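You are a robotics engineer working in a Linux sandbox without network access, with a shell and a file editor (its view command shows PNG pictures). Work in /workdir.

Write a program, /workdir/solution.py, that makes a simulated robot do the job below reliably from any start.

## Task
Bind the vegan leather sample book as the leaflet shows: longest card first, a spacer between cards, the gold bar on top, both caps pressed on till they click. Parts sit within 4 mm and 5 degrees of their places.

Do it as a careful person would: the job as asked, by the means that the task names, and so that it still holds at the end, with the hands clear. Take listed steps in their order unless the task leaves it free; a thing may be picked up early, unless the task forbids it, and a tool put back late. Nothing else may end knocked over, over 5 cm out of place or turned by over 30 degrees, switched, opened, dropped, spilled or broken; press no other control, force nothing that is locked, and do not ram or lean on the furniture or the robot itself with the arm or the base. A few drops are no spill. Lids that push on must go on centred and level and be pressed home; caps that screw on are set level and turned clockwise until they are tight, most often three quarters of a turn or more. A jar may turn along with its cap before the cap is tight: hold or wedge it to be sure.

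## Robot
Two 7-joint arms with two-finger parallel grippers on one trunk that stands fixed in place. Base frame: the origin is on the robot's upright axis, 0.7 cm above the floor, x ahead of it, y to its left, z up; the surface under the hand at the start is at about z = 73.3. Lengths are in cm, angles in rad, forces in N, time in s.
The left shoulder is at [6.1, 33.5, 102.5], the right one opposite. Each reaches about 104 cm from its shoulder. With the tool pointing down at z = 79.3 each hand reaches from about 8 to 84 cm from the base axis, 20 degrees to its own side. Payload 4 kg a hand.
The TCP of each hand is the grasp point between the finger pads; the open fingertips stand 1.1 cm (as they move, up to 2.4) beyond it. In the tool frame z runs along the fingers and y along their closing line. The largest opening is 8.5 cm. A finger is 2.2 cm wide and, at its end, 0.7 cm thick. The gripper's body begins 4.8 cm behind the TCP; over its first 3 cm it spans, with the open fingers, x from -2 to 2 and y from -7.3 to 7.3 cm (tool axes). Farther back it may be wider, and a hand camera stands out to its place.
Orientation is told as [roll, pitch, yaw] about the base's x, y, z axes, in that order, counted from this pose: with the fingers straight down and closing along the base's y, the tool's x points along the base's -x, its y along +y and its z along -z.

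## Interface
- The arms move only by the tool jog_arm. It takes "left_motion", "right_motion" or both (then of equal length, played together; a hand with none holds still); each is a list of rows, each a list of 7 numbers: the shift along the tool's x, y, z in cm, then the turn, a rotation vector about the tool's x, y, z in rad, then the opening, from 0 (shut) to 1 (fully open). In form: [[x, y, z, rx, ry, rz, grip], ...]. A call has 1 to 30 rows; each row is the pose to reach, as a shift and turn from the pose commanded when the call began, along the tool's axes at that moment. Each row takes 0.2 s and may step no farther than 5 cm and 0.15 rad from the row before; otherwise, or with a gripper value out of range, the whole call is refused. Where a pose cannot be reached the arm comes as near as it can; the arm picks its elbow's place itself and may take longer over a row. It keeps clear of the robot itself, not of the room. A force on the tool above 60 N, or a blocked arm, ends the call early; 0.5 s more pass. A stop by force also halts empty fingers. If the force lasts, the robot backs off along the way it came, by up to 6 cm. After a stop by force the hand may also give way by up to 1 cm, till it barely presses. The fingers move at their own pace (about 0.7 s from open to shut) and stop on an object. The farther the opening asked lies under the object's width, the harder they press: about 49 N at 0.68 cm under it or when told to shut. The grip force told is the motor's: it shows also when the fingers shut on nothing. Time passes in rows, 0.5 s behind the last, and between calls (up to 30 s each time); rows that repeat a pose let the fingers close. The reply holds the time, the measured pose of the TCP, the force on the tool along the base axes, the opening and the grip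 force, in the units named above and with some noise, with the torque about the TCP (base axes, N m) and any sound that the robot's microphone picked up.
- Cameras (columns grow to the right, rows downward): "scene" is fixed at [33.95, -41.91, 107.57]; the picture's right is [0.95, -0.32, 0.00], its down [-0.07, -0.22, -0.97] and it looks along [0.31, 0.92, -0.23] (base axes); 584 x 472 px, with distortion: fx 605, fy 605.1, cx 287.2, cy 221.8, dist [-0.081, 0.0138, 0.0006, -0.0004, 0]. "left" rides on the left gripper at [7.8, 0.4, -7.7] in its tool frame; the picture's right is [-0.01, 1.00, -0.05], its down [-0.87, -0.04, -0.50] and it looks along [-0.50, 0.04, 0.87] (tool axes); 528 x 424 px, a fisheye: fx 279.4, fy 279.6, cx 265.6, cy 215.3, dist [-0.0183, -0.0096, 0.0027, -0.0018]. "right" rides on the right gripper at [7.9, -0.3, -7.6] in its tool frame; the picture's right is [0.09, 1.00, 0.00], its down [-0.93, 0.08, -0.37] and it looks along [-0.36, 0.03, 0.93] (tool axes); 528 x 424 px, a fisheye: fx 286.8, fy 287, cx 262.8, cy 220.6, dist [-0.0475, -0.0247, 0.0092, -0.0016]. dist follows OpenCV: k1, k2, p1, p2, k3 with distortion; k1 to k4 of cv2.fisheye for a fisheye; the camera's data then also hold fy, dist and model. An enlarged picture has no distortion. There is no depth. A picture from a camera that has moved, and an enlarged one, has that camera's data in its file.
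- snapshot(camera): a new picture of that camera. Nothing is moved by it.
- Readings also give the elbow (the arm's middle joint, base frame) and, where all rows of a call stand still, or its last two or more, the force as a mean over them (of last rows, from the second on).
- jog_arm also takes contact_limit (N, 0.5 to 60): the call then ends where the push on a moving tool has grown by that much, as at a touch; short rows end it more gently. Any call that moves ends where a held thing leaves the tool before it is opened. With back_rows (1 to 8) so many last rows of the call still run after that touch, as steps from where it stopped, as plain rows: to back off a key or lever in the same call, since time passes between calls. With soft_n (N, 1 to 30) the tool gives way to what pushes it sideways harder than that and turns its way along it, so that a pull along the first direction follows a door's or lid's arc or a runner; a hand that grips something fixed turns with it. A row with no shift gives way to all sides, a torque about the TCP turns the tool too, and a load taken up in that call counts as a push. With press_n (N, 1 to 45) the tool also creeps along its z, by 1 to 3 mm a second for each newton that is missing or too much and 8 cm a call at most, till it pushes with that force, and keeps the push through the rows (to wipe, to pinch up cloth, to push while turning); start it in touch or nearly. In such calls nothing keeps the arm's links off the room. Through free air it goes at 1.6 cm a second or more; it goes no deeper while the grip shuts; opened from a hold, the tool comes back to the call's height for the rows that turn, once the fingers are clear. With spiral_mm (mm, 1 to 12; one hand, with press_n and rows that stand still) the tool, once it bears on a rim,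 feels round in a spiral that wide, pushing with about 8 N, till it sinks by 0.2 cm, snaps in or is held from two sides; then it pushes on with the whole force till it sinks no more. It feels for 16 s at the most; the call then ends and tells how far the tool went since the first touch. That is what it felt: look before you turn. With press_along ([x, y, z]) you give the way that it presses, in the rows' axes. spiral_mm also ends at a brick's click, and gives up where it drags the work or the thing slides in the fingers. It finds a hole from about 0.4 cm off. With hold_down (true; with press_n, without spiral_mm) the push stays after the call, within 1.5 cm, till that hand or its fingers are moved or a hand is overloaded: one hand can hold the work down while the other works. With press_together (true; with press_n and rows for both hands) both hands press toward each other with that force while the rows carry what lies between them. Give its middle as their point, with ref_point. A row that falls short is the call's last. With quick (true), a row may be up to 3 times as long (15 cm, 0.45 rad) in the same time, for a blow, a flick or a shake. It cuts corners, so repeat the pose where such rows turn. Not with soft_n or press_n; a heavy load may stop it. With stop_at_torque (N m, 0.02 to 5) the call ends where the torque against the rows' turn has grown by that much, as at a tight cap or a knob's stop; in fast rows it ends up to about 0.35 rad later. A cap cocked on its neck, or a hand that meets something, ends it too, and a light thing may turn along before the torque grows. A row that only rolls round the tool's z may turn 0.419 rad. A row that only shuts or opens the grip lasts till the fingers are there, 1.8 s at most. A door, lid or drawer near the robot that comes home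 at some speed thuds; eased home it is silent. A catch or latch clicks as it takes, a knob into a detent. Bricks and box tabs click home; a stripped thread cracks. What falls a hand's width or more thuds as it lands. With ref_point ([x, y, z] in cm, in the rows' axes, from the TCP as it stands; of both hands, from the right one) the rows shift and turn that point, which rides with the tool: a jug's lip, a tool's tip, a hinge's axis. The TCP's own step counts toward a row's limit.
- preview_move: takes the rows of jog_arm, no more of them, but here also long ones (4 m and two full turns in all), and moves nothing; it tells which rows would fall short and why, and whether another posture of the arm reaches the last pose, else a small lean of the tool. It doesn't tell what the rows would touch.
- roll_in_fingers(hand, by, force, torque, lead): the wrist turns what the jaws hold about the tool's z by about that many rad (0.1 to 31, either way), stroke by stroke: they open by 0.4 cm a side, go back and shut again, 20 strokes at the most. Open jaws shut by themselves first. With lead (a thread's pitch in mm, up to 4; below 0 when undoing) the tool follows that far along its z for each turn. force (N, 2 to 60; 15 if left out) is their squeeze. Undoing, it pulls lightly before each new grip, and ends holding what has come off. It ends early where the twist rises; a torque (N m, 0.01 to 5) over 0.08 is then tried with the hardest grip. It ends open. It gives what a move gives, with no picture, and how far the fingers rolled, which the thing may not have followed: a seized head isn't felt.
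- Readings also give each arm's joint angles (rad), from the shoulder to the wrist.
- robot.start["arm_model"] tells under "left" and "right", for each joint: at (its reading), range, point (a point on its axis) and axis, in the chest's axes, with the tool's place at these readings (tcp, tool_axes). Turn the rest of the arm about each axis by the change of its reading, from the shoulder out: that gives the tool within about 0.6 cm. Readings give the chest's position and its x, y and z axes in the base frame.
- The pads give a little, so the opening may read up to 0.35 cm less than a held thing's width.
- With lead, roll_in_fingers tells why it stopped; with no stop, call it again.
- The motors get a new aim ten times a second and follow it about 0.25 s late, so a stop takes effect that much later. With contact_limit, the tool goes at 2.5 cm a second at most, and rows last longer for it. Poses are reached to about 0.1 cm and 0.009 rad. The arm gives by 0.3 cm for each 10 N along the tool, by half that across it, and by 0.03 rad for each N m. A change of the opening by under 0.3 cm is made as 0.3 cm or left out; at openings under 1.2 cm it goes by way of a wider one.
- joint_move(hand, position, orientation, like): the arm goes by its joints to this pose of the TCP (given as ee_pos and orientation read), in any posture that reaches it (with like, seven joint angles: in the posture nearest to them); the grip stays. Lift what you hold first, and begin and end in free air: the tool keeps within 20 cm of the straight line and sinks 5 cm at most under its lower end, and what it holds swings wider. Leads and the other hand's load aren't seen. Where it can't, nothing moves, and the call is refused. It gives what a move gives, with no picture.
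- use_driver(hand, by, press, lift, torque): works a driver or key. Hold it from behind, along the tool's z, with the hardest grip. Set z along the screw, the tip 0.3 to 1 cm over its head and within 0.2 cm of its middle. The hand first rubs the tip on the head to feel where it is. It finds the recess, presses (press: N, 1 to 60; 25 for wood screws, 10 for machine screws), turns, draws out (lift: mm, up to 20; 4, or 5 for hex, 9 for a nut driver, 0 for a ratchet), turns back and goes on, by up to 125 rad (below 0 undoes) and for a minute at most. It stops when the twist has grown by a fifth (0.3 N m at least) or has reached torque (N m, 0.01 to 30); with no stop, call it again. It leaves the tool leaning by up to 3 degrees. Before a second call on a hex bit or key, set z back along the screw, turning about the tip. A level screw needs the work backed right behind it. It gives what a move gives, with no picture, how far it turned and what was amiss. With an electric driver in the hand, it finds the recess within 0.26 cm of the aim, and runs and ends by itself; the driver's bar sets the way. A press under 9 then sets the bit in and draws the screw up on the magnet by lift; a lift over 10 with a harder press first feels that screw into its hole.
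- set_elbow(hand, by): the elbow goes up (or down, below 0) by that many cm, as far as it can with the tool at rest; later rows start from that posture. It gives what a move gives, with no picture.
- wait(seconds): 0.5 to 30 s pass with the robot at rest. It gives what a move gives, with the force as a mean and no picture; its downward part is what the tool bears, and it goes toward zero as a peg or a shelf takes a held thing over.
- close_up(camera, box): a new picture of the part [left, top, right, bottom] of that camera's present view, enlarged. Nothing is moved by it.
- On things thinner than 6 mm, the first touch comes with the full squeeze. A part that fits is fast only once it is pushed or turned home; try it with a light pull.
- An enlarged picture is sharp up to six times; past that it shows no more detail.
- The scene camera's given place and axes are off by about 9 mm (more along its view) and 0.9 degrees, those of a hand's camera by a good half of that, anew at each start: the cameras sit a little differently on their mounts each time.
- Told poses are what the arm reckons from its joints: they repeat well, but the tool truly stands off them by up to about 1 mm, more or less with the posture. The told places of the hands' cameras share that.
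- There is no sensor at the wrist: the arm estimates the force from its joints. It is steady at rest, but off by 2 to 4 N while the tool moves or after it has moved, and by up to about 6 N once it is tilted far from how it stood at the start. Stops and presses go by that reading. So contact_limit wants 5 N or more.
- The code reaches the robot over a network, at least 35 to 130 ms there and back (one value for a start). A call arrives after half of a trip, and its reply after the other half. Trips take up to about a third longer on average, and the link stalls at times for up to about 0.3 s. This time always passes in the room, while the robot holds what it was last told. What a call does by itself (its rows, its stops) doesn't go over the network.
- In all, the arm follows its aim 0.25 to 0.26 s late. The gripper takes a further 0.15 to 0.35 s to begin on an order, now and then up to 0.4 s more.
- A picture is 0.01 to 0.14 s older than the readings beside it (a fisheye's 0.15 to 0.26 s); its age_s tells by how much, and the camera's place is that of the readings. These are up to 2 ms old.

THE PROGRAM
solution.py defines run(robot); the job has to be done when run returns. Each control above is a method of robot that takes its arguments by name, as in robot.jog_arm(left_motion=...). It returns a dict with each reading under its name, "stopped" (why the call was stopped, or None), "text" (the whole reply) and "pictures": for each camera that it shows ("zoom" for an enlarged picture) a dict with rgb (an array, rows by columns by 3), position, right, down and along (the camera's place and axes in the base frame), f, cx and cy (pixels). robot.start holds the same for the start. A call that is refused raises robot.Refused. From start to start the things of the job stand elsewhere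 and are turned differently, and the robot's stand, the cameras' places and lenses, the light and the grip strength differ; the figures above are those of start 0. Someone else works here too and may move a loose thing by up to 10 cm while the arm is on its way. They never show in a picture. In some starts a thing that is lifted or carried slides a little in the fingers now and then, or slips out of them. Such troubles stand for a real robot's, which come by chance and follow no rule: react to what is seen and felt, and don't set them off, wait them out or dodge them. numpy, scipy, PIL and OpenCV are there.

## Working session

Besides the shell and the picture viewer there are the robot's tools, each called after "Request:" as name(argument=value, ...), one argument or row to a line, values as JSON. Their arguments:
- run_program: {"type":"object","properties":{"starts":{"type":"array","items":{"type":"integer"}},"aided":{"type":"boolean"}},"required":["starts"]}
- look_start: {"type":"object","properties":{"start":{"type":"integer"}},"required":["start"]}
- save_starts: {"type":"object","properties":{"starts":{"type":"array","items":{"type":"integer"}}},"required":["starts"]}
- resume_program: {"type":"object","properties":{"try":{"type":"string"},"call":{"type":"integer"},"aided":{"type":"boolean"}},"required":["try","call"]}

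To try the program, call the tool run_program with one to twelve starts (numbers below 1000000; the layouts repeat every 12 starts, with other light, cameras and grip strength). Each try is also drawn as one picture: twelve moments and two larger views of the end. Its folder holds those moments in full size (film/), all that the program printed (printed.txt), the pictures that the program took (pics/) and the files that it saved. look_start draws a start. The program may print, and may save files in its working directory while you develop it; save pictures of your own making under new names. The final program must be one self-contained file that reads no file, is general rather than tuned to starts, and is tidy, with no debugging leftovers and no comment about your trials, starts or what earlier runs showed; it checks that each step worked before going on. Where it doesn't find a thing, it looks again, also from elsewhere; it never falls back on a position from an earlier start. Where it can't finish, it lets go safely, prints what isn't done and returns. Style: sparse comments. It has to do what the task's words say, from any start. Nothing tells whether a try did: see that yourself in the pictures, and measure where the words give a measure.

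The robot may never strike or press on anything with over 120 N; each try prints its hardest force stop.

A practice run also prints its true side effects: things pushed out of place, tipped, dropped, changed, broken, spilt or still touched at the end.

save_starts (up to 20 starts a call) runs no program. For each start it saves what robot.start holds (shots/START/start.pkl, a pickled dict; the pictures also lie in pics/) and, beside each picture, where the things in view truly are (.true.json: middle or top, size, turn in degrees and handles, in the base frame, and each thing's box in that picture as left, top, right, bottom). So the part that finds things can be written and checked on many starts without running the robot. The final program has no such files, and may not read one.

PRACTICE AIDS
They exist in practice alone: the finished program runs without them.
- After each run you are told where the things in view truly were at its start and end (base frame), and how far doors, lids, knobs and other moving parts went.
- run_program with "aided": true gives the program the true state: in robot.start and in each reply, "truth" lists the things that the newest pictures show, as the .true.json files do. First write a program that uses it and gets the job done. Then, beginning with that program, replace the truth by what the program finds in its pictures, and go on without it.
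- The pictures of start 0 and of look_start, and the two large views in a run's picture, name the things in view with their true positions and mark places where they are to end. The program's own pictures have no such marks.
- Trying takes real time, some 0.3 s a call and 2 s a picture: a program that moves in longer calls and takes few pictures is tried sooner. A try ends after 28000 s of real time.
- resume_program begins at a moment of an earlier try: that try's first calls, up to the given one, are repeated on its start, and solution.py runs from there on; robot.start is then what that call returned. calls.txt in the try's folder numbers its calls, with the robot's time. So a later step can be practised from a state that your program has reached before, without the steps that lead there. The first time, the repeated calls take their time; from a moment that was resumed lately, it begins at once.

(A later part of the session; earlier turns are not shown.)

View /workdir/tmp/a.png

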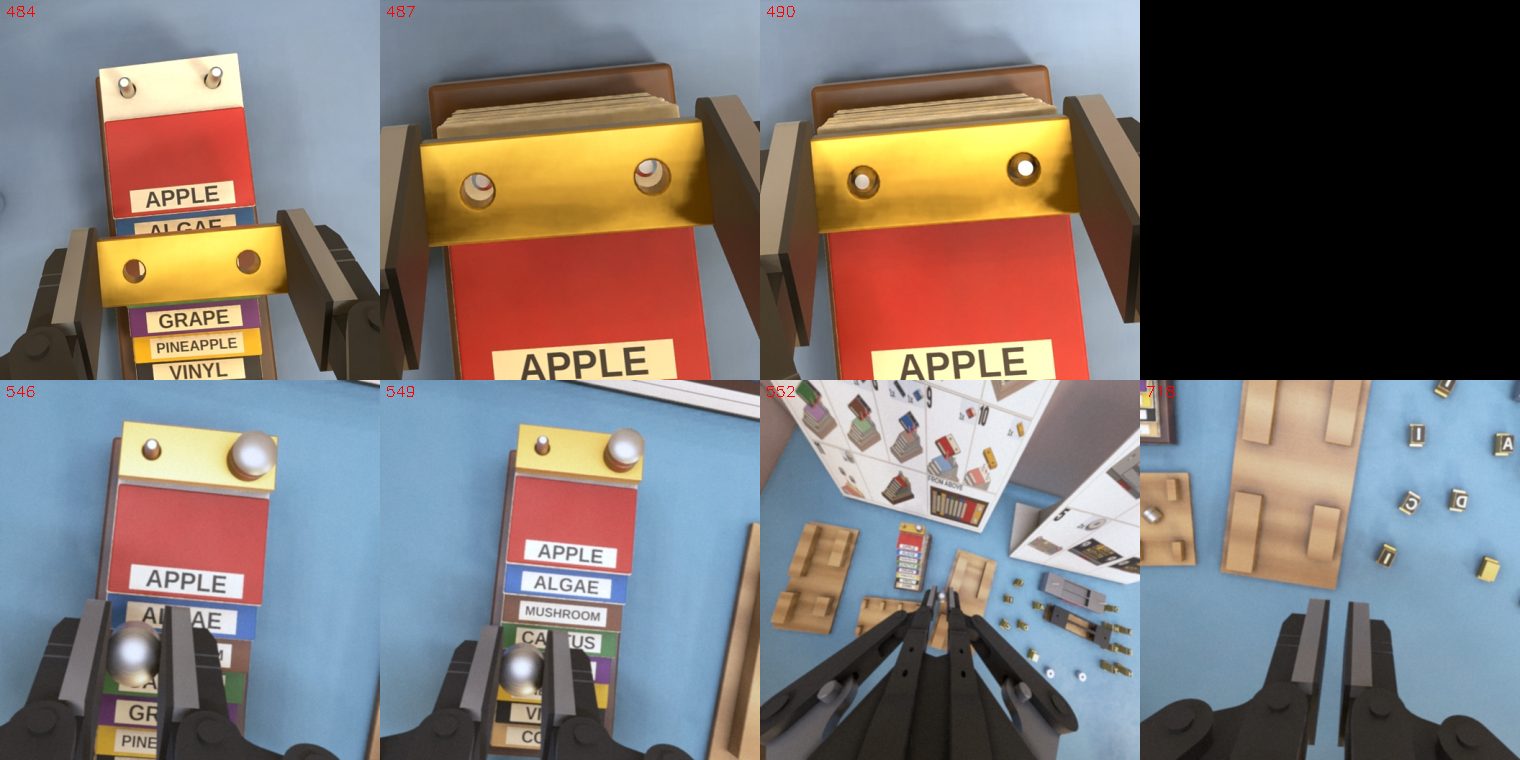

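```bash
cd /workdir && cat build.sh && wc -l src/*.py && cat src/a_head.py src/b_vision.py
```

```text
#!/bin/bash
cd /workdir; cat src/[a-z]_*.py > solution.py; python3 -m py_compile solution.py
   58 src/a_head.py
  219 src/b_vision.py
  186 src/c_find.py
  165 src/d_hand.py
  209 src/e_bench.py
   81 src/f_grasp.py
  345 src/g_job.py
   53 src/z_debug.py
 1316 total
"""Binds the vegan leather sample book with the left hand and its camera.

The hand leans forward, so that it reaches the posts and its camera looks down on the work.
A part's frame has x toward the bound end of the book, y along the pair of holes and z up.
"""
import re
from dataclasses import dataclass, replace
from itertools import chain

import cv2
import numpy as np
from scipy import fft
from scipy.optimize import least_squares
from scipy.spatial.transform import Rotation

# Proportions of the kit in cm; their common scale is measured.
WIDTH, STRIP, PITCH, HOLE = 5.6, 2.0, 3.4, 0.32
THICK = {"card": 0.25, "spacer": 0.3, "bar": 0.7, "cap": 1.2}
LEATHER, LEATHER_START, LABEL = 0.25, -1.2, (0.2, 1.08, 2.03)
LENGTHS = 15.2 - 1.3 * np.arange(8)
BASE_LENGTH, BASE_WIDTH, BASE_HEIGHT, POST_INSET = 16.6, 7.2, 1.8, 1.8
POST_HEIGHT, POST_TIP = 5.6, 0.15
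CAP_RADIUS, CAP_DOME = 0.75, 0.3
ORDER = [step for rank in range(8) for step in (("card", rank), ("spacer" if rank < 7 else "bar", -1))]

TABLE_ABOUT, TRAY_HEIGHT = 73.8, 2.0
FULL_OPENING, FINGER, LEAN = 8.5, 0.75, np.radians(30)
ALOFT = 3.6  # the TCP's height over the posts when the hand travels
SHOULDER_STIFFNESS = 55000  # N cm for each rad
UP = np.array([0.0, 0.0, 1.0])
FINGERS_DOWN = np.diag([-1.0, 1.0, -1.0])


class Trouble(Exception):
    """A step did not work."""


def turn(vector):
    return Rotation.from_rotvec(vector).as_matrix()


def yawed(angle):
    return turn(UP * angle)


def wrap(angle):
    return (angle + np.pi) % (2 * np.pi) - np.pi


def norm(v):
    return float(np.linalg.norm(v))


def finger_reach(opening):
    """How far the fingertips stand beyond the TCP at this opening."""
    return np.sqrt(5.75 ** 2 - (opening / 2 - 0.56) ** 2) - 3.3


# ---------------------------------------------------------------- pictures

class View:
    """An enlarged picture of the hand camera. mount is the camera's error: turn, then shift."""

    def __init__(self, picture, tool_p, tool_R, opening, mount):
        self.image = cv2.GaussianBlur(picture["rgb"].astype(np.float32), (0, 0), 0.7)
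        self.told_p = np.array(picture["position"], float)
        self.told_R = np.column_stack([picture[k] for k in ("right", "down", "along")])
        self.f = picture["f"]
        self.c = np.array([picture["cx"], picture["cy"]])
        self.tool_p, self.tool_R, self.opening = tool_p, tool_R, opening
        self.set_mount(mount)

    def set_mount(self, mount):
        self.R = self.told_R @ turn(mount[:3])
        self.p = self.told_p + self.told_R @ mount[3:]
        self.clear = np.zeros(self.image.shape[:2], np.uint8)
        self.clear[2:-2, 2:-2] = 1
        w, z = self.opening / 2, finger_reach(self.opening)
        pad = [(0.95, w, z), (0.95, w + 0.7, z), (1.1, w, z - 0.4), (1.1, w + 0.7, z - 0.4),
               (0.8, w + 1.3, z - 1.0), (1.1, w, z - 4.0), (1.1, w + 1.5, z - 4.0)]
        links = [(2, w + 0.1, z - 3.9), (2, w + 3.2, z - 4.5), (2, 0.5, -7.5), (2, 7, -7.5)]
        body = [(1.6, 0, -7.0), (1.6, 3.5, -7.0), (3.8, 0, -8.5), (3.8, 3.5, -8.5)]
        for solid in (pad, links, body):
            for side in (-1, 1):
                corners = np.array([(sx * x, side * y, z) for x, y, z in solid for sx in (-1, 1)])
                uv = np.clip(self.project(self.tool_p + corners @ self.tool_R.T), -2e4, 2e4)
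                cv2.fillConvexPoly(self.clear, cv2.convexHull(uv.astype(np.int32)), 0)

    def project(self, points):
        q = (points - self.p) @ self.R
        return self.c + self.f * q[..., :2] / np.maximum(q[..., 2:], 0.3)

    def rays(self, uv):
        return np.append((uv - self.c) / self.f, np.ones_like(uv[..., :1]), axis=-1) @ self.R.T

    def slid_to(self, point, z):
        """The point at height z that is seen in the same place."""
        return self.p + (point - self.p) * (z - self.p[2]) / (point[2] - self.p[2])

    def middle(self, z):
        return self.slid_to(self.p + self.rays(np.array(self.image.shape[1::-1]) / 2), z)

    def pixels(self, uv):
        """Colours on a 2-D array of picture points, and which of them are in clear view."""
        uv = uv.astype(np.float32)
        return (cv2.remap(self.image, uv, None, cv2.INTER_LINEAR, borderMode=cv2.BORDER_REPLICATE),
                cv2.remap(self.clear, uv, None, cv2.INTER_NEAREST) > 0)

    def patch(self, part, xs, ys, z=0.0):
        grid = np.stack(np.meshgrid(xs, ys, [z], indexing="ij"), -1)[:, :, 0]
        return self.pixels(self.project(part.at(grid)))

    def colour(self, part, xs, ys, z=0.0):
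        colours, clear = self.patch(part, xs, ys, z)
        return np.median(colours[clear] if clear.any() else colours.reshape(-1, 3), axis=0)


class Plan:
    """A view redrawn from above on a level square, with the directions of its edges."""

    def __init__(self, view, middle, half, res):
        self.res, self.size = res, int(2 * half * res) + 1
        self.corner = np.array(middle, float) - [half, half, 0]
        steps = np.arange(self.size) / res
        grid = self.corner + np.stack(np.meshgrid(steps, steps, [0.0], indexing="ij"), -1)[:, :, 0]
        shrink = view.f / norm(view.p - middle) / res
        image = cv2.GaussianBlur(view.image, (0, 0), 0.45 * shrink) if shrink > 1.2 else view.image
        uv = view.project(grid).astype(np.float32)
        self.image = cv2.remap(image, uv, None, cv2.INTER_LINEAR, borderMode=cv2.BORDER_REPLICATE)
        self.clear = cv2.remap(view.clear, uv, None, cv2.INTER_NEAREST) > 0
        soft = np.log(cv2.GaussianBlur(self.image, (0, 0), 0.6) + 40)
        slope = (cv2.Scharr(soft, -1, 0, 1) + 1j * cv2.Scharr(soft, -1, 1, 0)) / 32
        edges = (slope ** 2).sum(2) / ((abs(slope) ** 2).sum(2) + 0.03 ** 2) * self.clear
        self.edges = edges.astype(np.complex64)

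    def match(self, outline, scales, yaws):
        """For each place: the best agreement with the outline, and its scale and yaw."""
        margin = int(np.hypot(*outline[:, :2].T).max() * max(scales) * self.res) + 2
        n = fft.next_fast_len(self.size + margin)
        spectrum = fft.fft2(self.edges, (n, n))
        best = np.full((3, self.size, self.size), -1.0, np.float32)
        for scale in scales:
            for yaw in yaws:
                spots = (outline[:, 0] + 1j * outline[:, 1]) * np.exp(1j * yaw) * scale * self.res
                normals = (outline[:, 3] + 1j * outline[:, 4]) * np.exp(1j * yaw)
                kernel = np.zeros((n, n), np.complex64)
                cells = np.rint(spots.real).astype(int) % n, np.rint(spots.imag).astype(int) % n
                np.add.at(kernel, cells, normals ** 2 / len(outline))
                score = fft.ifft2(spectrum * fft.fft2(kernel).conj()).real[:self.size, :self.size]
                better = score > best[0]
                best[0][better], best[1][better], best[2][better] = score[better], scale, yaw
        return best

    def find(self, kind, outline, scales, yaws, least, apart=1.0, most=30):
        score, scale, yaw = self.match(outline, scales, yaws)
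        found = []
        while len(found) < most and score.max() > least:
            i, j = np.unravel_index(score.argmax(), score.shape)
            p = self.corner + np.array([i, j, 0]) / self.res
            found.append(Part(kind, p, yawed(yaw[i, j]), float(scale[i, j]), float(score[i, j])))
            cv2.circle(score, (int(j), int(i)), int(apart * self.res), -1, -1)
        return found


# ---------------------------------------------------------------- shapes

@dataclass(eq=False)
class Part:
    kind: str
    p: np.ndarray
    R: np.ndarray
    scale: float
    quality: float = 0.0
    rank: int = -1

    def at(self, local):
        return self.p + self.scale * np.asarray(local, float) @ self.R.T

    @property
    def yaw(self):
        return float(np.arctan2(-self.R[0, 1], self.R[1, 1]))

    def reversed(self):
        return replace(self, R=self.R @ yawed(np.pi))


# An outline has one row for each edge point: x, y, z, its normal's x and y, and the wall's height.
def line(a, b, normal, z=0.0, wall=0.0, step=0.2):
    count = max(2, int(norm(np.subtract(b, a)) / step))
    points = np.linspace(a, b, count + 2)[1:-1]
    return np.hstack([points, np.tile([z, *normal, wall], (count, 1))])


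def rectangle(x0, x1, half, **style):
    return np.vstack([line((x0, -half), (x0, half), (-1, 0), **style),
                      line((x1, -half), (x1, half), (1, 0), **style),
                      line((x0, -half), (x1, -half), (0, -1), **style),
                      line((x0, half), (x1, half), (0, 1), **style)])


def circle(y, radius, sign=1, wall=0.0, count=24):
    a = np.arange(count) * 2 * np.pi / count
    c, s = np.cos(a), np.sin(a)
    return np.column_stack([radius * c, y + radius * s, 0 * a, sign * c, sign * s, 0 * a + wall])


def strip_outline(wall):
    holes = [circle(y, HOLE, -1, wall) for y in (-PITCH / 2, PITCH / 2)]
    return np.vstack([rectangle(-STRIP / 2, STRIP / 2, WIDTH / 2, wall=wall), *holes])


def edge_hits(view, part, outline, reach):
    """Seeks the edge across each outline point, up to reach cm away."""
    top = part.at(outline[:, :3])
    normal = outline[:, 3:5] @ part.R.T[:2]
    uv = view.project(top)
    along = view.project(top + 0.05 * np.cross(part.R[:, 2], normal)) - uv
    along /= np.linalg.norm(along, axis=1, keepdims=True) + 1e-9
    across = along[:, ::-1] * [1, -1]
    gain = ((view.project(top + 0.05 * normal) - uv) * across).sum(1) / 0.05
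    across *= np.sign(gain)[:, None]

    # Where a wall shows, the edge found may be its top or its foot.
    local = outline[:, :3].copy()
    local[:, 2] -= outline[:, 5] / 2 * (((view.p - top) * normal).sum(1) > 0)
    middle = view.project(part.at(local))
    doubt = abs(((middle - uv) * across).sum(1))

    px = float(np.median(abs(gain)))
    width = max(reach * px, 1.5) + doubt
    span = min(np.ceil(width.max()) + 2, 60)
    t = np.arange(-span, span + 0.1, 0.5)
    comb = middle[:, None] + t[None, :, None] * across[:, None]
    samples = [view.pixels(comb + k * along[:, None]) for k in (-1, 0, 1)]
    profile = sum(colours for colours, _ in samples) / 3
    slope = np.linalg.norm(profile[:, 2:] - profile[:, :-2], axis=2)
    t = t[1:-1]
    peak = np.zeros(slope.shape, bool)
    peak[:, 1:-1] = (slope[:, 1:-1] >= slope[:, 2:]) & (slope[:, 1:-1] > slope[:, :-2])
    near = abs(t) / width[:, None]
    merit = peak * (near <= 1) * np.sqrt(slope) * (1 - 0.5 * near ** 2)
    rows, k = np.arange(len(top)), np.clip(merit.argmax(1), 1, len(t) - 2)
    a, b, c = slope[rows, k - 1], slope[rows, k], slope[rows, k + 1]
    offset = t[k] + 0.25 * np.clip((c - a) / (2 * b - a - c + 1e-6), -1, 1)
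    seen = (samples[1][1][:, 1:-1] | (abs(t) > 2)).all(1)
    strength = np.clip((b - 2.5) / 5, 0, 1) * (merit[rows, k] > 0) * seen
    return dict(local=local, across=across, hit=middle + offset[:, None] * across, seen=seen,
                strength=strength, sigma=np.hypot(0.35 + 0.004 * px, 0.7 * doubt))


def fit(views, part, outline, rise=0.0, tilt=0.0, grow=0.0, reaches=(0.3, 0.15, 0.08, 0.05)):
    """Moves the part till its outline lies on the edges; rise, tilt and grow are its leeway."""
    leeway = np.array([5, 5, rise, tilt, tilt, 1, grow, 0.15]) + 1e-6
    x = np.zeros(8)

    def moved(x):
        return replace(part, p=part.p + x[:3], R=turn(x[3:6]) @ part.R, scale=part.scale + x[6])

    def misses(x):
        trial = moved(x)
        return np.concatenate([
            (((view.project(trial.at(h["local"])) - h["hit"]) * h["across"]).sum(1) + x[7])
            / h["sigma"] for view, h in zip(views, hits)])

    for reach in reaches:
        hits = [edge_hits(view, moved(x), outline, reach) for view in views]
        strength = np.concatenate([h["strength"] for h in hits])
        for slack in (1 + 20 * reach, 1 + 8 * reach, 1 + 3 * reach):
            r = misses(x)
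            J = np.column_stack([(misses(x + 1e-4 * e) - r) / 1e-4 for e in np.eye(8)])
            w = 0.1 * strength / (1 + (r / slack) ** 2)
            x -= np.linalg.solve(J.T * w @ J + np.diag(leeway ** -2), J.T @ (w * r) + x / leeway ** 2)
    seen = sum(h["seen"].sum() for h in hits)
    agreed = ((abs(misses(x)) < 2.2) & (strength > 0.2)).sum()
    return replace(moved(x), quality=agreed / max(seen, 0.6 * len(outline)))
```

```bash
cd /workdir && cat src/c_find.py src/d_hand.py
```

```text
# ---------------------------------------------------------------- finding things

HALF_TURN = np.radians(np.arange(0, 180, 5))
HOLES = np.array([[0, -PITCH / 2, 0], [0, PITCH / 2, 0]])
TIPS = np.vstack([circle(y, POST_TIP) for y in HOLES[:, 1]])
BOARD = rectangle(-BASE_LENGTH / 2, BASE_LENGTH / 2, BASE_WIDTH / 2, wall=BASE_HEIGHT, step=0.3)
RIM = circle(0, CAP_RADIUS, count=48)
FINE = (0.08, 0.05, 0.04, 0.03)


def outline_of(part):
    if part.kind == "cap":
        return RIM
    wall = THICK[part.kind]
    if part.kind != "card":
        return strip_outline(wall)
    half, end = WIDTH / 2, STRIP / 2 - LENGTHS[part.rank]
    rows = [circle(y, HOLE, -1, wall) for y in HOLES[:, 1]]
    rows += [line((STRIP / 2, -half), (STRIP / 2, half), (1, 0), wall=wall),
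             line((LEATHER_START, -half), (LEATHER_START, half), (1, 0), LEATHER, LEATHER, 0.4),
             line((end + LABEL[1], -LABEL[2]), (end + LABEL[1], LABEL[2]), (1, 0), LEATHER)]
    for side in (-1, 1):
        y = side * half
        rows += [line((LEATHER_START, y), (STRIP / 2, y), (0, side), wall=wall),
                 line((end, y - side * 0.06), (LEATHER_START, y - side * 0.06), (0, side),
                      LEATHER, LEATHER, 0.8)]
    return np.vstack(rows)


def plain_colour(view, part, xs, ys, z=0.0):
    """The colour of a patch of the part, or None if it is hidden or patterned."""
    colours, clear = view.patch(part, xs, ys, z)
    if clear.mean() < 0.5:
        return None
    colour = np.median(colours[clear], axis=0)
    spread = np.percentile(abs(colours[clear] - colour).max(1), 90)
    return colour if spread < 0.2 * (colour.max() + 40) else None


def face_colour(view, strip):
    return plain_colour(view, strip, np.linspace(-0.7, 0.7, 9), np.linspace(-1.1, 1.1, 12))


def as_card(view, strip):
    """The card whose tab this strip is: two straight sides run from it to a printed label."""
    xs = np.arange(LEATHER_START - 0.3, -LENGTHS[0] - 0.5, -0.05)
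    ys = np.arange(-3.2, 3.21, 0.05)
    inner = abs(ys) < 1.75
    cards = []
    for card in (strip, strip.reversed()):
        colours, clear = view.patch(card, xs, ys, LEATHER)
        colours = np.log(cv2.GaussianBlur(colours, (0, 0), 0.8) + 20)
        columns = np.maximum(clear[:, inner].sum(1), 15)
        rise = (np.roll(colours, -2, 0) - np.roll(colours, 2, 0)).max(2)
        rise = (np.clip(rise, 0, 0.2) * clear)[:, inner].sum(1) / columns
        across = abs(np.roll(colours, -2, 1) - np.roll(colours, 2, 1)).max(2)
        print_ = (np.clip(across, 0, 0.3) * clear)[:, inner].sum(1) / columns
        sides = np.mean([(across[:, band].max(1) > 0.08) | ~clear[:, band].all(1)
                         for band in (abs(ys - y) < 0.27 for y in (-WIDTH / 2, WIDTH / 2))], axis=0)
        for k in range(30, len(xs) - 18):
            grain = np.median(print_[:k])
            if rise[k] >= max(0.09, *rise[k - 5:k + 6]) and print_[k + 5:k + 14].mean() > 1.5 * grain + 0.02:
                misses = abs(LENGTHS - (STRIP / 2 + LABEL[1] - xs[k]))
                if misses.min() < 0.5 and sides[:k].mean() > 0.7 and clear[k - 5:k + 14, inner].mean() > 0.8:
                    card = replace(card, kind="card", rank=int(misses.argmin()))
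                    cards.append(fit([view], card, outline_of(card), grow=0.1, tilt=0.02))
                break
    return max(cards, key=lambda c: c.quality, default=None)


def find_strips(view, middle, half, scales, least=0.6):
    outline = strip_outline(0.3)
    found = []
    for strip in Plan(view, middle, half, 8).find("strip", outline, scales, HALF_TURN, least):
        if face_colour(view, strip) is not None:
            found.append(fit([view], strip, outline, grow=0.1, tilt=0.02))
    found.sort(key=lambda s: -s.quality)
    return [s for s in found if s.quality > 0.65 and face_colour(view, s) is not None]


def hue(colour):
    """Red and blue against green, in logarithms: a colour apart from its brightness."""
    c = np.log(np.asarray(colour, float) + 8)
    return c[..., [0, 2]] - c[..., [1]]


def commonest_hue(colours):
    hues = hue(colours)
    counts, us, vs = np.histogram2d(*hues.T, bins=np.arange(-1.2, 1.21, 0.04))
    i, j = np.unravel_index(cv2.GaussianBlur(counts, (0, 0), 1).argmax(), counts.shape)
    return np.array([us[i], vs[j]]) + 0.02


def colours_along(view, part, outline, outward):
    points = outline[:, :3] + outward * outline[:, [3, 4, 5]] * [1, 1, 0]
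    colours, clear = view.pixels(view.project(part.at(points))[None])
    return colours[clear]


def share_of(colours, wanted_hue, within=0.2):
    return np.mean(np.linalg.norm(hue(colours) - wanted_hue, axis=1) < within) if len(colours) else 0.0


def find_boards(view, middle, half, scale, white, table_hue):
    """Dark wooden boards of the base's size that lie on the table."""
    boards = []
    yaws = np.radians(np.arange(0, 180, 2))
    for board in Plan(view, middle, half, 3).find("base", BOARD, [scale], yaws, 0.3, 3, 8):
        board = fit([view], board, BOARD, reaches=(0.6, 0.4, 0.25, 0.2))
        inside = colours_along(view, board, BOARD, -0.4)
        if len(inside) < 0.6 * len(BOARD):
            continue
        red, blue = (hue(inside) - hue(white)).T
        wood = np.mean((red - blue > -0.08) & (red > 0) & (inside.mean(1) < 0.68 * white.mean()))
        table = share_of(colours_along(view, board, BOARD, 1.1), table_hue)
        if wood > 0.4 and table > 0.5 and board.quality > 0.4:
            boards.append(replace(board, quality=board.quality * wood * table * len(inside) / len(BOARD)))
    return boards


def find_caps(view, middle, half, scale, white, table_hue):
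    """Caps that stand on the table: a round rim about a shining dome."""
    caps = []
    res = float(np.clip(0.6 * view.f / norm(view.p - middle), 8, 14))
    scales = scale * np.array([0.95, 1, 1.06])
    for rough in Plan(view, middle, half, res).find("cap", RIM, scales, [0], 0.7, 1.0, 20):
        cap = fit([view], rough, RIM, grow=0.05, reaches=(0.15, 0.08, 0.05))
        rings = [colours_along(view, cap, RIM, -d) for d in (0.15, 0.3, 0.45, 0.6, 0.7)]
        if len(rings[3]) < len(RIM) / 2:
            continue
        dim, bright = np.percentile(np.vstack(rings).mean(1), [5, 97])
        shines = bright > 0.6 * white.mean() and dim > 0.25 * bright and rings[3].mean() > 0.58 * bright
        table = share_of(colours_along(view, cap, RIM, 0.7), table_hue)
        if shines and table > 0.4:
            caps.append(replace(cap, scale=scale, quality=rough.quality * (1 + table) / 2))
    return caps


def find_tips(view, about, within):
    yaws = about.yaw + np.radians(np.arange(-6, 6.1, 1))
    plan = Plan(view, about.p, PITCH / 2 + POST_TIP + within, 40)
    found = plan.find("posts", TIPS, [about.scale], yaws, 0.55, 0.2, 1)
    log("tips", *found)
    return fit([view], found[0], TIPS, reaches=FINE) if found else None


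def calibrate(views, sightings, mount, scale):
    """The camera's error and the kit's scale, from strips seen in several views."""
    tracks = []
    for n, (view, strips) in enumerate(zip(views, sightings)):
        spots = [view.project(s.at(HOLES)) for s in strips]
        view.set_mount(mount)
        level = np.median([t["pose"][2] for t in tracks] or [s.p[2] for s in strips])
        holes = [np.array([view.slid_to(view.p + r, level) for r in view.rays(uv)]) for uv in spots]
        poses = [np.append(h.mean(0), np.arctan2(*(h[0] - h[1])[:2] * [1, -1])) for h in holes]
        pairs = [(k, t, (t["pose"] - pose)[:2]) for k, pose in enumerate(poses) for t in tracks
                 if norm((t["pose"] - pose)[:2]) < 3 and abs(np.sin(t["pose"][3] - pose[3])) < 0.08]
        agreeing = max(([q for q in pairs if norm(q[2] - shift) < 1.2] for _, _, shift in pairs),
                       key=len, default=[])
        for k, track, _ in agreeing:
            same_way = np.cos(track["pose"][3] - poses[k][3]) > 0
            track["seen"].append((n, spots[k] if same_way else spots[k][::-1]))
        tracks += [dict(pose=pose, seen=[(n, spots[k])]) for k, pose in enumerate(poses)
                   if all(k != q[0] for q in agreeing)]
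        shared = [t for t in tracks if len(t["seen"]) > 1]
        if not shared:
            continue
        owner, seen = zip(*[(k, s) for k, t in enumerate(shared) for s in t["seen"]])
        told_R = np.array([views[k].told_R for k, _ in seen])
        told_p = np.array([views[k].told_p for k, _ in seen])
        bearings = np.array([(uv - views[k].c) / views[k].f for k, uv in seen])

        def misses(x):
            pose = x[7:].reshape(-1, 4)[list(owner)]
            arm = x[6] * PITCH / 2 * np.column_stack([-np.sin(pose[:, 3]), np.cos(pose[:, 3]), 0 * pose[:, 3]])
            points = np.stack([pose[:, :3] - arm, pose[:, :3] + arm], 1)
            q = (points - (told_p + told_R @ x[3:6])[:, None]) @ (told_R @ turn(x[:3]))
            miss = (q[..., :2] / q[..., 2:] - bearings).ravel() / 0.002
            return np.concatenate([miss, x[:3] / 0.015, x[3:6] / 0.8])

        start = np.concatenate([mount, [scale], *[t["pose"] for t in shared]])
        result = least_squares(misses, start, loss="soft_l1", x_scale="jac", max_nfev=60)
        mount, scale = result.x[:6], result.x[6]
        for track, pose in zip(shared, result.x[7:].reshape(-1, 4)):
            track["pose"] = pose
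    return mount, scale, [t["pose"][:3] for t in tracks if len(t["seen"]) > 2]


# ---------------------------------------------------------------- the hand

def leaning(heading, lean):
    """The tool's axes with the fingers and the camera pointing toward this heading."""
    return yawed(heading) @ turn([0, -lean, 0]) @ yawed(np.pi) @ FINGERS_DOWN


def twist(R):
    return Rotation.from_matrix(R).as_rotvec()


def pose_in(reply, side):
    R = Rotation.from_euler("xyz", reply[side + "_orientation"]).as_matrix() @ FINGERS_DOWN
    return np.array(reply[side + "_ee_pos"], float), R


class Arm:
    """The left arm's chain of joints."""

    def __init__(self, start):
        self.model = {k: np.array(v, float) for k, v in start["arm_model"]["left"].items()}
        self.chest_p, self.chest_R = np.array(start["chest position"]), np.array(start["chest axes"]).T
        self.shoulder = self.chest_p + self.chest_R @ self.model["point"][1]

    def pose(self, angles):
        m = self.model
        turns = Rotation.from_rotvec(m["axis"] * (angles - m["at"])[:, None]).as_matrix()
        p, R = m["tcp"], m["tool_axes"].T
        for point, T in zip(m["point"][::-1], turns[::-1]):
            p, R = point + T @ (p - point), T @ R
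        return self.chest_p + self.chest_R @ p, self.chest_R @ R

    def bearing(self, p):
        out = p - self.shoulder
        return float(np.arctan2(out[1], out[0]))

    def solve(self, p, R):
        """Joint angles with the elbow up and the wrist unwound, or None if out of reach."""
        bearing, heading = self.bearing(p), np.arctan2(R[0, 1], -R[1, 1])
        low, high = self.model["range"].T + [[0.08], [-0.08]]
        seed = np.clip([-bearing, 0.7, 0, 1.5, 0, 0.5, wrap(bearing - heading)], low + 0.01, high - 0.01)

        def misses(angles):
            q, S = self.pose(angles)
            return np.concatenate([q - p, 30 * twist(S @ R.T), [0.1 * angles[2], 0.07 * angles[4]]])

        result = least_squares(misses, seed, bounds=(low, high), max_nfev=60)
        return result.x if norm(result.fun[:6]) < 0.1 else None


class Hand:
    def __init__(self, robot):
        self.robot, self.arm = robot, Arm(robot.start)
        self.mount = np.zeros(6)
        self.asked, self.clicks = FULL_OPENING, 0
        self.read(robot.start)
        self.aim_p, self.aim_R = self.p, self.R
        self.settled = True
        self.lens = robot.start["pictures"]["left"]
        self.lens_p = self.R.T @ (self.lens["position"] - self.p)
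        self.lens_R = self.R.T @ np.column_stack([self.lens[k] for k in ("right", "down", "along")])

    def read(self, reply):
        self.p, self.R = pose_in(reply, "left")
        self.opening, self.squeeze = reply["left_grip_width"], reply["left_gripper_force"]
        self.force = np.array(reply["left_wrist_force"])
        self.angles = np.array(reply["left_joint angles"])
        self.stopped = reply.get("stopped")
        self.clicks += len(re.findall(r"heard:.*(?:snap|click)", reply.get("text", "")))

    def arrived(self, reply, p, R):
        """Rows count from the commanded pose, which after a stop is the measured one."""
        self.read(reply)
        self.settled = False
        self.aim_p, self.aim_R = (self.p, self.R) if self.stopped else (p, R)

    def way_to(self, p, R):
        return np.concatenate([self.aim_R.T @ (p - self.aim_p), twist(self.aim_R.T @ R)])

    def play(self, ways, p, R, **options):
        rows = [[*map(float, way), self.asked / FULL_OPENING] for way in ways]
        self.arrived(self.robot.jog_arm(left_motion=rows, **options), p, R)

    def jog(self, p, R=None, step=2.0, rest=0, **options):
        """A straight move; tells whether it ran to its end."""
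        R = self.aim_R if R is None else R
        way = self.way_to(p, R)
        count = int(np.clip(np.ceil(max(norm(way[:3]) / step, norm(way[3:]) / 0.1)), 1, 30 - rest))
        self.play([way * min(k / count, 1) for k in range(1, count + rest + 1)], p, R, **options)
        return not self.stopped

    def lower(self, p, step):
        """Goes down gently; tells how far short of p the hand was held up."""
        self.jog(p, step=step, contact_limit=7)
        return self.p[2] - p[2]

    def rise(self, z):
        for _ in range(3):
            if self.p[2] > z - 0.4:
                return
            self.jog(np.append(self.p[:2], z), step=1.2)
            if self.p[2] < z - 0.4:
                self.aim_p = self.p

    def loaded(self, p, R, force):
        """The aim that pushes straight down at this pose: the arm gives way about its shoulder."""
        lever = p - self.arm.shoulder
        bend = turn(np.cross(UP, lever) * force / SHOULDER_STIFFNESS)
        return self.arm.shoulder + bend @ lever, bend @ R

    def press(self, force):
        """A short push on what the hand touches."""
        p, R = np.append(self.aim_p[:2], self.p[2] - 0.1), self.aim_R
        ways = [self.way_to(*self.loaded(p, R, force * share)) for share in (0.3, 0.6, 1, 1, 0.6, 0.2, 0)]
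        self.play(ways, p, R)

    def set_opening(self, opening):
        self.asked = float(np.clip(opening, 0, FULL_OPENING))
        self.jog(self.aim_p, rest=2)

    def travel(self, p, R, splits=3):
        """A move by the joints, in hops short enough to stay near the straight line."""
        goal = self.arm.solve(p, R)
        if goal is None:
            raise Trouble("a pose is out of reach")
        shares = np.linspace(0, 1, 7)[:, None]
        path = np.array([self.arm.pose(self.angles + t * (goal - self.angles))[0] for t in shares])
        stray = path - (path[0] + shares * (path[-1] - path[0]))
        halfway = (self.p + p) / 2, turn(twist(R @ self.R.T) / 2) @ self.R
        if splits and (stray[:, 2].min() < -0.6 or abs(stray).max() > 2) and self.reaches(*halfway):
            return self.travel(*halfway, splits - 1) and self.travel(p, R, splits - 1)
        orientation = Rotation.from_matrix(R @ FINGERS_DOWN).as_euler("xyz")
        try:
            reply = self.robot.joint_move(hand="left", position=p.tolist(),
                                          orientation=orientation.tolist(), like=goal.tolist())
        except self.robot.Refused:
            return self.jog(p, R)
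        self.arrived(reply, p, R)
        return not self.stopped

    def holds(self):
        return self.squeeze > 1 and self.opening > 0.8

    def reaches(self, p, R):
        return self.arm.solve(p, R) is not None

    def settle(self):
        if not self.settled:
            self.read(self.robot.wait(seconds=0.5))
            self.settled = True

    def look(self, middle, half):
        """An enlarged picture of a level disc."""
        self.settle()
        ring = middle + circle(0, half)[:, :3]
        q = (((ring - self.p) @ self.R - self.lens_p) @ self.lens_R - self.mount[3:]) @ turn(self.mount[:3])
        off = np.hypot(q[:, :1], q[:, 1:2]) + 1e-9
        uv = [self.lens["cx"], self.lens["cy"]] + self.lens["f"] * np.arctan2(off, q[:, 2:]) * q[:, :2] / off
        size = np.array(self.lens["rgb"].shape[1::-1])
        low = np.clip(uv.min(0), 0, size - 40)
        high = np.clip(uv.max(0), low + 40, size)
        reply = self.robot.close_up(camera="left", box=[int(v) for v in (*low, *high)])
        return View(reply["pictures"]["zoom"], self.p, self.R, self.opening, self.mount)
```

```bash
cd /workdir && cat src/e_bench.py src/f_grasp.py
```

```text
# ---------------------------------------------------------------- the bench

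def best_apart(parts, distance):
    kept = []
    for part in sorted(parts, key=lambda p: -p.quality):
        if all(norm((part.p - other.p)[:2]) > distance for other in kept):
            kept.append(part)
    return kept


class Bench:
    """What is known of the things on the table, and the looks that tell it."""

    def __init__(self, hand):
        self.hand = hand
        self.scale, self.table_z, self.tray_z = 1.0, TABLE_ABOUT, TABLE_ABOUT + TRAY_HEIGHT
        self.white = self.table_hue = self.posts = None
        self.parts, self.bound, self.capped = [], [], 0
        self.lean = LEAN

    def aloft(self, p):
        return np.append(p[:2], self.posts.p[2] + ALOFT + (0.9 if self.capped else 0))

    def lean_for(self, shift):
        """A lean at which the hand could work at the posts if they were shifted so, or None."""
        spots = [self.aloft(self.posts.at([-back, 0, 0])) + shift for back in (0.5, 10)]
        return next((lean for lean in (LEAN, LEAN * 2 / 3)
                     if all(self.hand.reaches(p, leaning(self.posts.yaw, lean)) for p in spots)), None)

    def on_posts(self, part, below):
        """The part as it lies on the posts, on top of those below."""
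        height = sum(THICK[p.kind] for p in [*below, part])
        return replace(part, p=self.posts.at([0, 0, height - POST_HEIGHT]), R=self.posts.R)

    def obstacles(self):
        """Points on the posts, the base and what is bound so far."""
        base = BOARD[:, :3] + [POST_INSET - BASE_LENGTH / 2, 0, -POST_HEIGHT]
        shafts = [HOLES - down * UP for down in np.arange(0, POST_HEIGHT, 0.5)]
        book = [footprint(self.on_posts(part, self.bound[:k])) for k, part in enumerate(self.bound)]
        return np.vstack([self.posts.at(np.vstack([base, base - UP, *shafts])), *book])

    def overviews(self):
        """Pictures of the whole table, each time from other places."""
        for ahead, left in ((0, 0), (-6, 8), (4, -8)):
            views = []
            for y in (20, 45, 70)[::1 if self.hand.p[1] < 45 else -1]:
                p, R = np.array([60 + ahead, y + left, self.table_z + 33]), leaning(0, 0.26)
                if self.hand.reaches(p, R):
                    self.hand.travel(p, R)
                    views += [self.hand.look(np.array([x, y, self.tray_z]), 19) for x in (54, 77)]
            yield views

    def searches(self, place):
        """Pictures from both sides of a place, then of the whole table."""
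        bearing = self.hand.arm.bearing(place)
        place, views = np.append(place[:2], self.tray_z), []
        for side in (-9, 9):
            p, R = place + yawed(bearing) @ [-8, side, 15], leaning(bearing, LEAN)
            if self.hand.reaches(p, R):
                self.hand.travel(p, R)
                views.append(self.hand.look(place, 19))
        yield views
        yield from self.overviews()

    def get_acquainted(self):
        """Looks over the table, then at the thickest cluster of strips from all sides."""
        hand = self.hand

        def strips_in(view):
            strips = find_strips(view, view.middle(self.tray_z), 20, np.linspace(0.84, 1.2, 6))
            return [s for s in strips if s.quality > 0.85]

        for views in self.overviews():
            seen = [strips_in(view) for view in views]
            clusters = [(view, [t for t in strips if norm(t.p - s.p) < 12.5])
                        for view, strips in zip(views, seen) for s in strips]
            if clusters:
                break
        else:
            raise Trouble("the parts were not found")
        colours = [face_colour(view, s) for view, strips in zip(views, seen) for s in strips]
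        self.white = np.median(sorted(colours, key=lambda c: -c[2])[:7], axis=0)
        self.table_hue = commonest_hue(np.vstack([view.image[view.clear > 0][::15] for view in views[::2]]))

        def dark(view, strips):
            return [s for s in strips if self.is_dark(face_colour(view, s))]

        first, cluster = max(((view, dark(view, c)) for view, c in clusters), key=lambda c: len(c[1]))
        middle = np.mean([s.p for s in cluster], axis=0)
        around, sightings = [first], [cluster]
        for heading, lean, height in ((0, 0.1, 14), (1.3, 0.78, 11), (0, 0.5, 9), (-1.3, 0.78, 11), (-1.9, 0.18, 14)):
            R = leaning(heading, lean)
            p = middle + height * UP - 5 * R[:, 2] * [1, 1, 0]
            if hand.reaches(p, R):
                hand.travel(p, R)
                around.append(hand.look(middle, 11))
                sightings.append(dark(around[-1], strips_in(around[-1])))
        hand.mount, self.scale, places = calibrate(around, sightings, hand.mount, self.scale)
        log("cal", hand.mount, self.scale, [len(s) for s in sightings], len(places))
        if len(places) < 3:
            raise Trouble("the camera could not be calibrated")
        self.tray_z = float(np.median(places, axis=0)[2])
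        self.table_z = self.tray_z - TRAY_HEIGHT * self.scale
        for view in views:
            view.set_mount(hand.mount)
        self.find_base(chain([views], self.overviews()))
        self.take_stock(views)

    def is_dark(self, colour):
        return colour.mean() < 0.56 * self.white.mean()

    def is_gold(self, colour):
        return colour[2] / colour[:2].mean() < 0.87 * self.white[2] / self.white[:2].mean()

    def kind_by(self, colour):
        return "bar" if self.is_gold(colour) else "spacer" if self.is_dark(colour) else "card"

    def known_as(self, strip):
        """A strip that glare hides is taken for the part that was seen lying just so."""
        return [replace(way, kind=part.kind, rank=part.rank)
                for part in self.parts for way in (strip, strip.reversed())
                if norm((part.p - way.p)[:2]) < 1 and abs(wrap(part.yaw - way.yaw)) < 0.1]

    def true_to_scale(self, view, part):
        """The part moved along the line of sight till it has the kit's scale."""
        return replace(part, p=view.p + (part.p - view.p) * self.scale / part.scale, scale=self.scale)

    def is_loose(self, view, part):
        """Whether it lies about, and is neither on the posts nor drawn on the leaflet."""
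        around = colours_along(view, part, RIM, 4)
        light = around[around.mean(1) > 0.65 * self.white.mean()]
        paper = share_of(light, hue(self.white), 0.1) * len(light) / max(len(around), 1)
        axes = self.posts.at(HOLES) if part.kind == "cap" else [self.posts.p]
        seen_at = view.slid_to(part.p, self.posts.p[2]) if part.kind == "cap" else part.p
        bound = any(norm((seen_at - axis)[:2]) < 0.6 for axis in axes)
        if paper > 0.1: log("paper", part, paper)
        return paper < 0.3 and not bound and part.p[2] > self.table_z - 0.8

    def parts_in(self, view, middle, half):
        heights = np.linspace(self.table_z + 0.3, max(self.tray_z, middle[2]), 4)
        sizes = (view.p[2] - middle[2]) / (view.p[2] - heights)
        parts = []
        for strip in find_strips(view, middle, half, self.scale * np.unique(np.round(sizes / 0.03) * 0.03)):
            colour = face_colour(view, strip)
            strip = self.true_to_scale(view, strip)
            card = None if self.is_dark(colour * 1.3) else as_card(view, strip)
            if card and card.quality > 0.82:
                parts.append(self.true_to_scale(view, card))
            elif self.is_gold(colour) or self.is_dark(colour):
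                parts.append(replace(strip, kind=self.kind_by(colour)))
            else:
                parts += self.known_as(strip)
        middle = view.slid_to(middle, self.table_z + THICK["cap"] * self.scale)
        parts += find_caps(view, middle, half, self.scale, self.white, self.table_hue)
        return [part for part in parts if self.is_loose(view, part)]

    def forget(self, place):
        self.parts = [part for part in self.parts if norm((part.p - place)[:2]) > 1.4]

    def remember(self, seen):
        for part in seen:
            self.forget(part.p)
        self.parts += best_apart(seen, 1.4)

    def take_stock(self, views):
        self.remember([part for view in views for part in self.parts_in(view, view.middle(self.tray_z), 24)])
        for p in self.parts: log("stock", p)

    def find_base(self, searches):
        z = self.table_z + BASE_HEIGHT * self.scale
        for views in searches:
            boards = [board for view in views for board in
                      find_boards(view, view.middle(z), 26, self.scale, self.white, self.table_hue)]
            log("boards", *boards)
            for board in best_apart(boards, 2)[:2]:
                if board.quality < 0.6 * max(b.quality for b in boards):
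                    break
                ahead = self.posts.R[:, 0] if self.posts else [1, 0, 0]
                for way in sorted((board, board.reversed()), key=lambda b: -b.R[:, 0] @ ahead):
                    if self.measure_posts(replace(way, p=way.at([BASE_LENGTH / 2 - POST_INSET, 0, POST_HEIGHT]))):
                        return
        raise Trouble("the base was not found")

    def measure_posts(self, about):
        """Sights the posts' tips from two sides."""
        hand, views, sighted = self.hand, [], []
        bearing = hand.arm.bearing(about.p)
        for back, side in ((6, -4), (6, 4), (12, 0)):
            p, R = about.p + yawed(bearing) @ [-back, side, ALOFT], leaning(bearing, LEAN)
            if len(views) < 2 and hand.reaches(p, R):
                hand.travel(p, R)
                view = hand.look(about.p, 3.5)
                tips = find_tips(view, about, 1.3)
                if tips:
                    views.append(view)
                    sighted.append(tips)
        if len(views) < 2:
            return False
        rays = [tips.p - view.p for view, tips in zip(views, sighted)]
        shares = np.linalg.lstsq(np.column_stack([rays[0], -rays[1]]), views[1].p - views[0].p, rcond=None)[0]
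        tips = fit(views, replace(sighted[0], p=views[0].p + shares[0] * rays[0]), TIPS, rise=0.5, reaches=FINE)
        log("posts", about, tips, tips.p[2] - (BASE_HEIGHT + POST_HEIGHT) * self.scale)
        if tips.quality < 0.5 or abs(tips.p[2] - about.p[2]) > 0.8:
            return False
        self.posts = tips
        self.table_z = tips.p[2] - (BASE_HEIGHT + POST_HEIGHT) * self.scale
        return True


# ---------------------------------------------------------------- grasps

@dataclass
class Grasp:
    part: Part
    p: np.ndarray
    R: np.ndarray
    opening: float
    merit: float


def length_of(part):
    return LENGTHS[part.rank] if part.kind == "card" else STRIP


def width_of(part):
    return part.scale * (2 * CAP_RADIUS if part.kind == "cap" else WIDTH)


def footprint(part):
    if part.kind == "cap":
        return part.at(RIM[:, :3])
    return part.at(rectangle(STRIP / 2 - length_of(part), STRIP / 2, WIDTH / 2, step=0.1)[:, :3])


def heel(opening):
    """The pads' lowest corner in the tool's frame."""
    return np.array([-1.1, 0, finger_reach(opening)])


def clearance(p, R, opening, points):
    """How near the fingers, their links and the gripper's body come to these points."""
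    q = (points - p) @ R
    q[:, 1] = abs(q[:, 1])
    w, z = opening / 2, finger_reach(opening)
    boxes = np.array([[(-1.1, w, z - 4), (1.1, w + 1.3, z)], [(-2, 0, -8), (2, w + 3.3, z - 3.9)],
                      [(-4, 0, -30), (10, 6, -7.5)]])
    return min(np.linalg.norm(q - np.clip(q, low, high), axis=1).min() for low, high in boxes)


def grasp_at(bench, part, x):
    """The pads across the part at x, each opened into the middle of the gap beside it."""
    width = width_of(part)
    corner = part.p + part.R @ [x - 0.35, 0, -THICK[part.kind] * part.scale - 0.35]
    corner[2] = max(corner[2], bench.table_z + (0.15 if part.kind == "cap" else -0.1))
    others = [footprint(other) for other in bench.parts if norm((other.p - part.p)[:2]) > 1.2]
    near = (np.vstack([np.zeros((1, 3)), *others]) - part.p) @ part.R
    ys = near[(abs(near[:, 0] - x - 0.2) < 1.4) & (near[:, 2] > -0.9), 1]
    gaps = np.array([np.min(side * ys[side * ys > 0], initial=9) for side in (1, -1)]) - width / 2
    room = np.clip((gaps - FINGER) / 2, 0.15, 0.5)
    room = np.minimum(room, room.min() + 0.2)
    R = part.R @ leaning(0, bench.lean)
    p = corner + part.R[:, 1] * (room[0] - room[1]) / 2 - R @ heel(width)
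    opening = width + room.sum()
    merit = min(gaps.min(), 2) + 3 * min(clearance(p, R, opening, bench.obstacles()), 1.2)
    return Grasp(part, p, R, opening, merit)


def grasps_of(bench, part):
    """Ways to take the part, each with what speaks against it."""
    if part.kind == "card":
        end = (STRIP / 2 - length_of(part)) * part.scale
        balance = min(end / 2 + 0.8, -2.2)
        return [(grasp_at(bench, part, x), 0.3 * abs(x - balance))
                for x in balance + np.arange(-4, 2.1, 1) if end + 1 < x < -2]
    if part.kind == "cap":
        bearing = bench.hand.arm.bearing(part.p)
        return [(grasp_at(bench, replace(part, R=yawed(bearing + a)), 0), 0.2 * abs(a))
                for a in np.radians(np.arange(-90, 91, 15))]
    return [(grasp_at(bench, way, 0), 0.1 * abs(wrap(way.yaw - bench.posts.yaw)))
            for way in (part, part.reversed())]


def best_grasp(bench, parts):
    options = [option for part in parts for option in grasps_of(bench, part)]
    for grasp, _ in sorted(options, key=lambda option: option[1] - option[0].merit):
        if bench.hand.reaches(grasp.p, grasp.R) and bench.hand.reaches(bench.aloft(grasp.p), grasp.R):
            return grasp
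    return None
```

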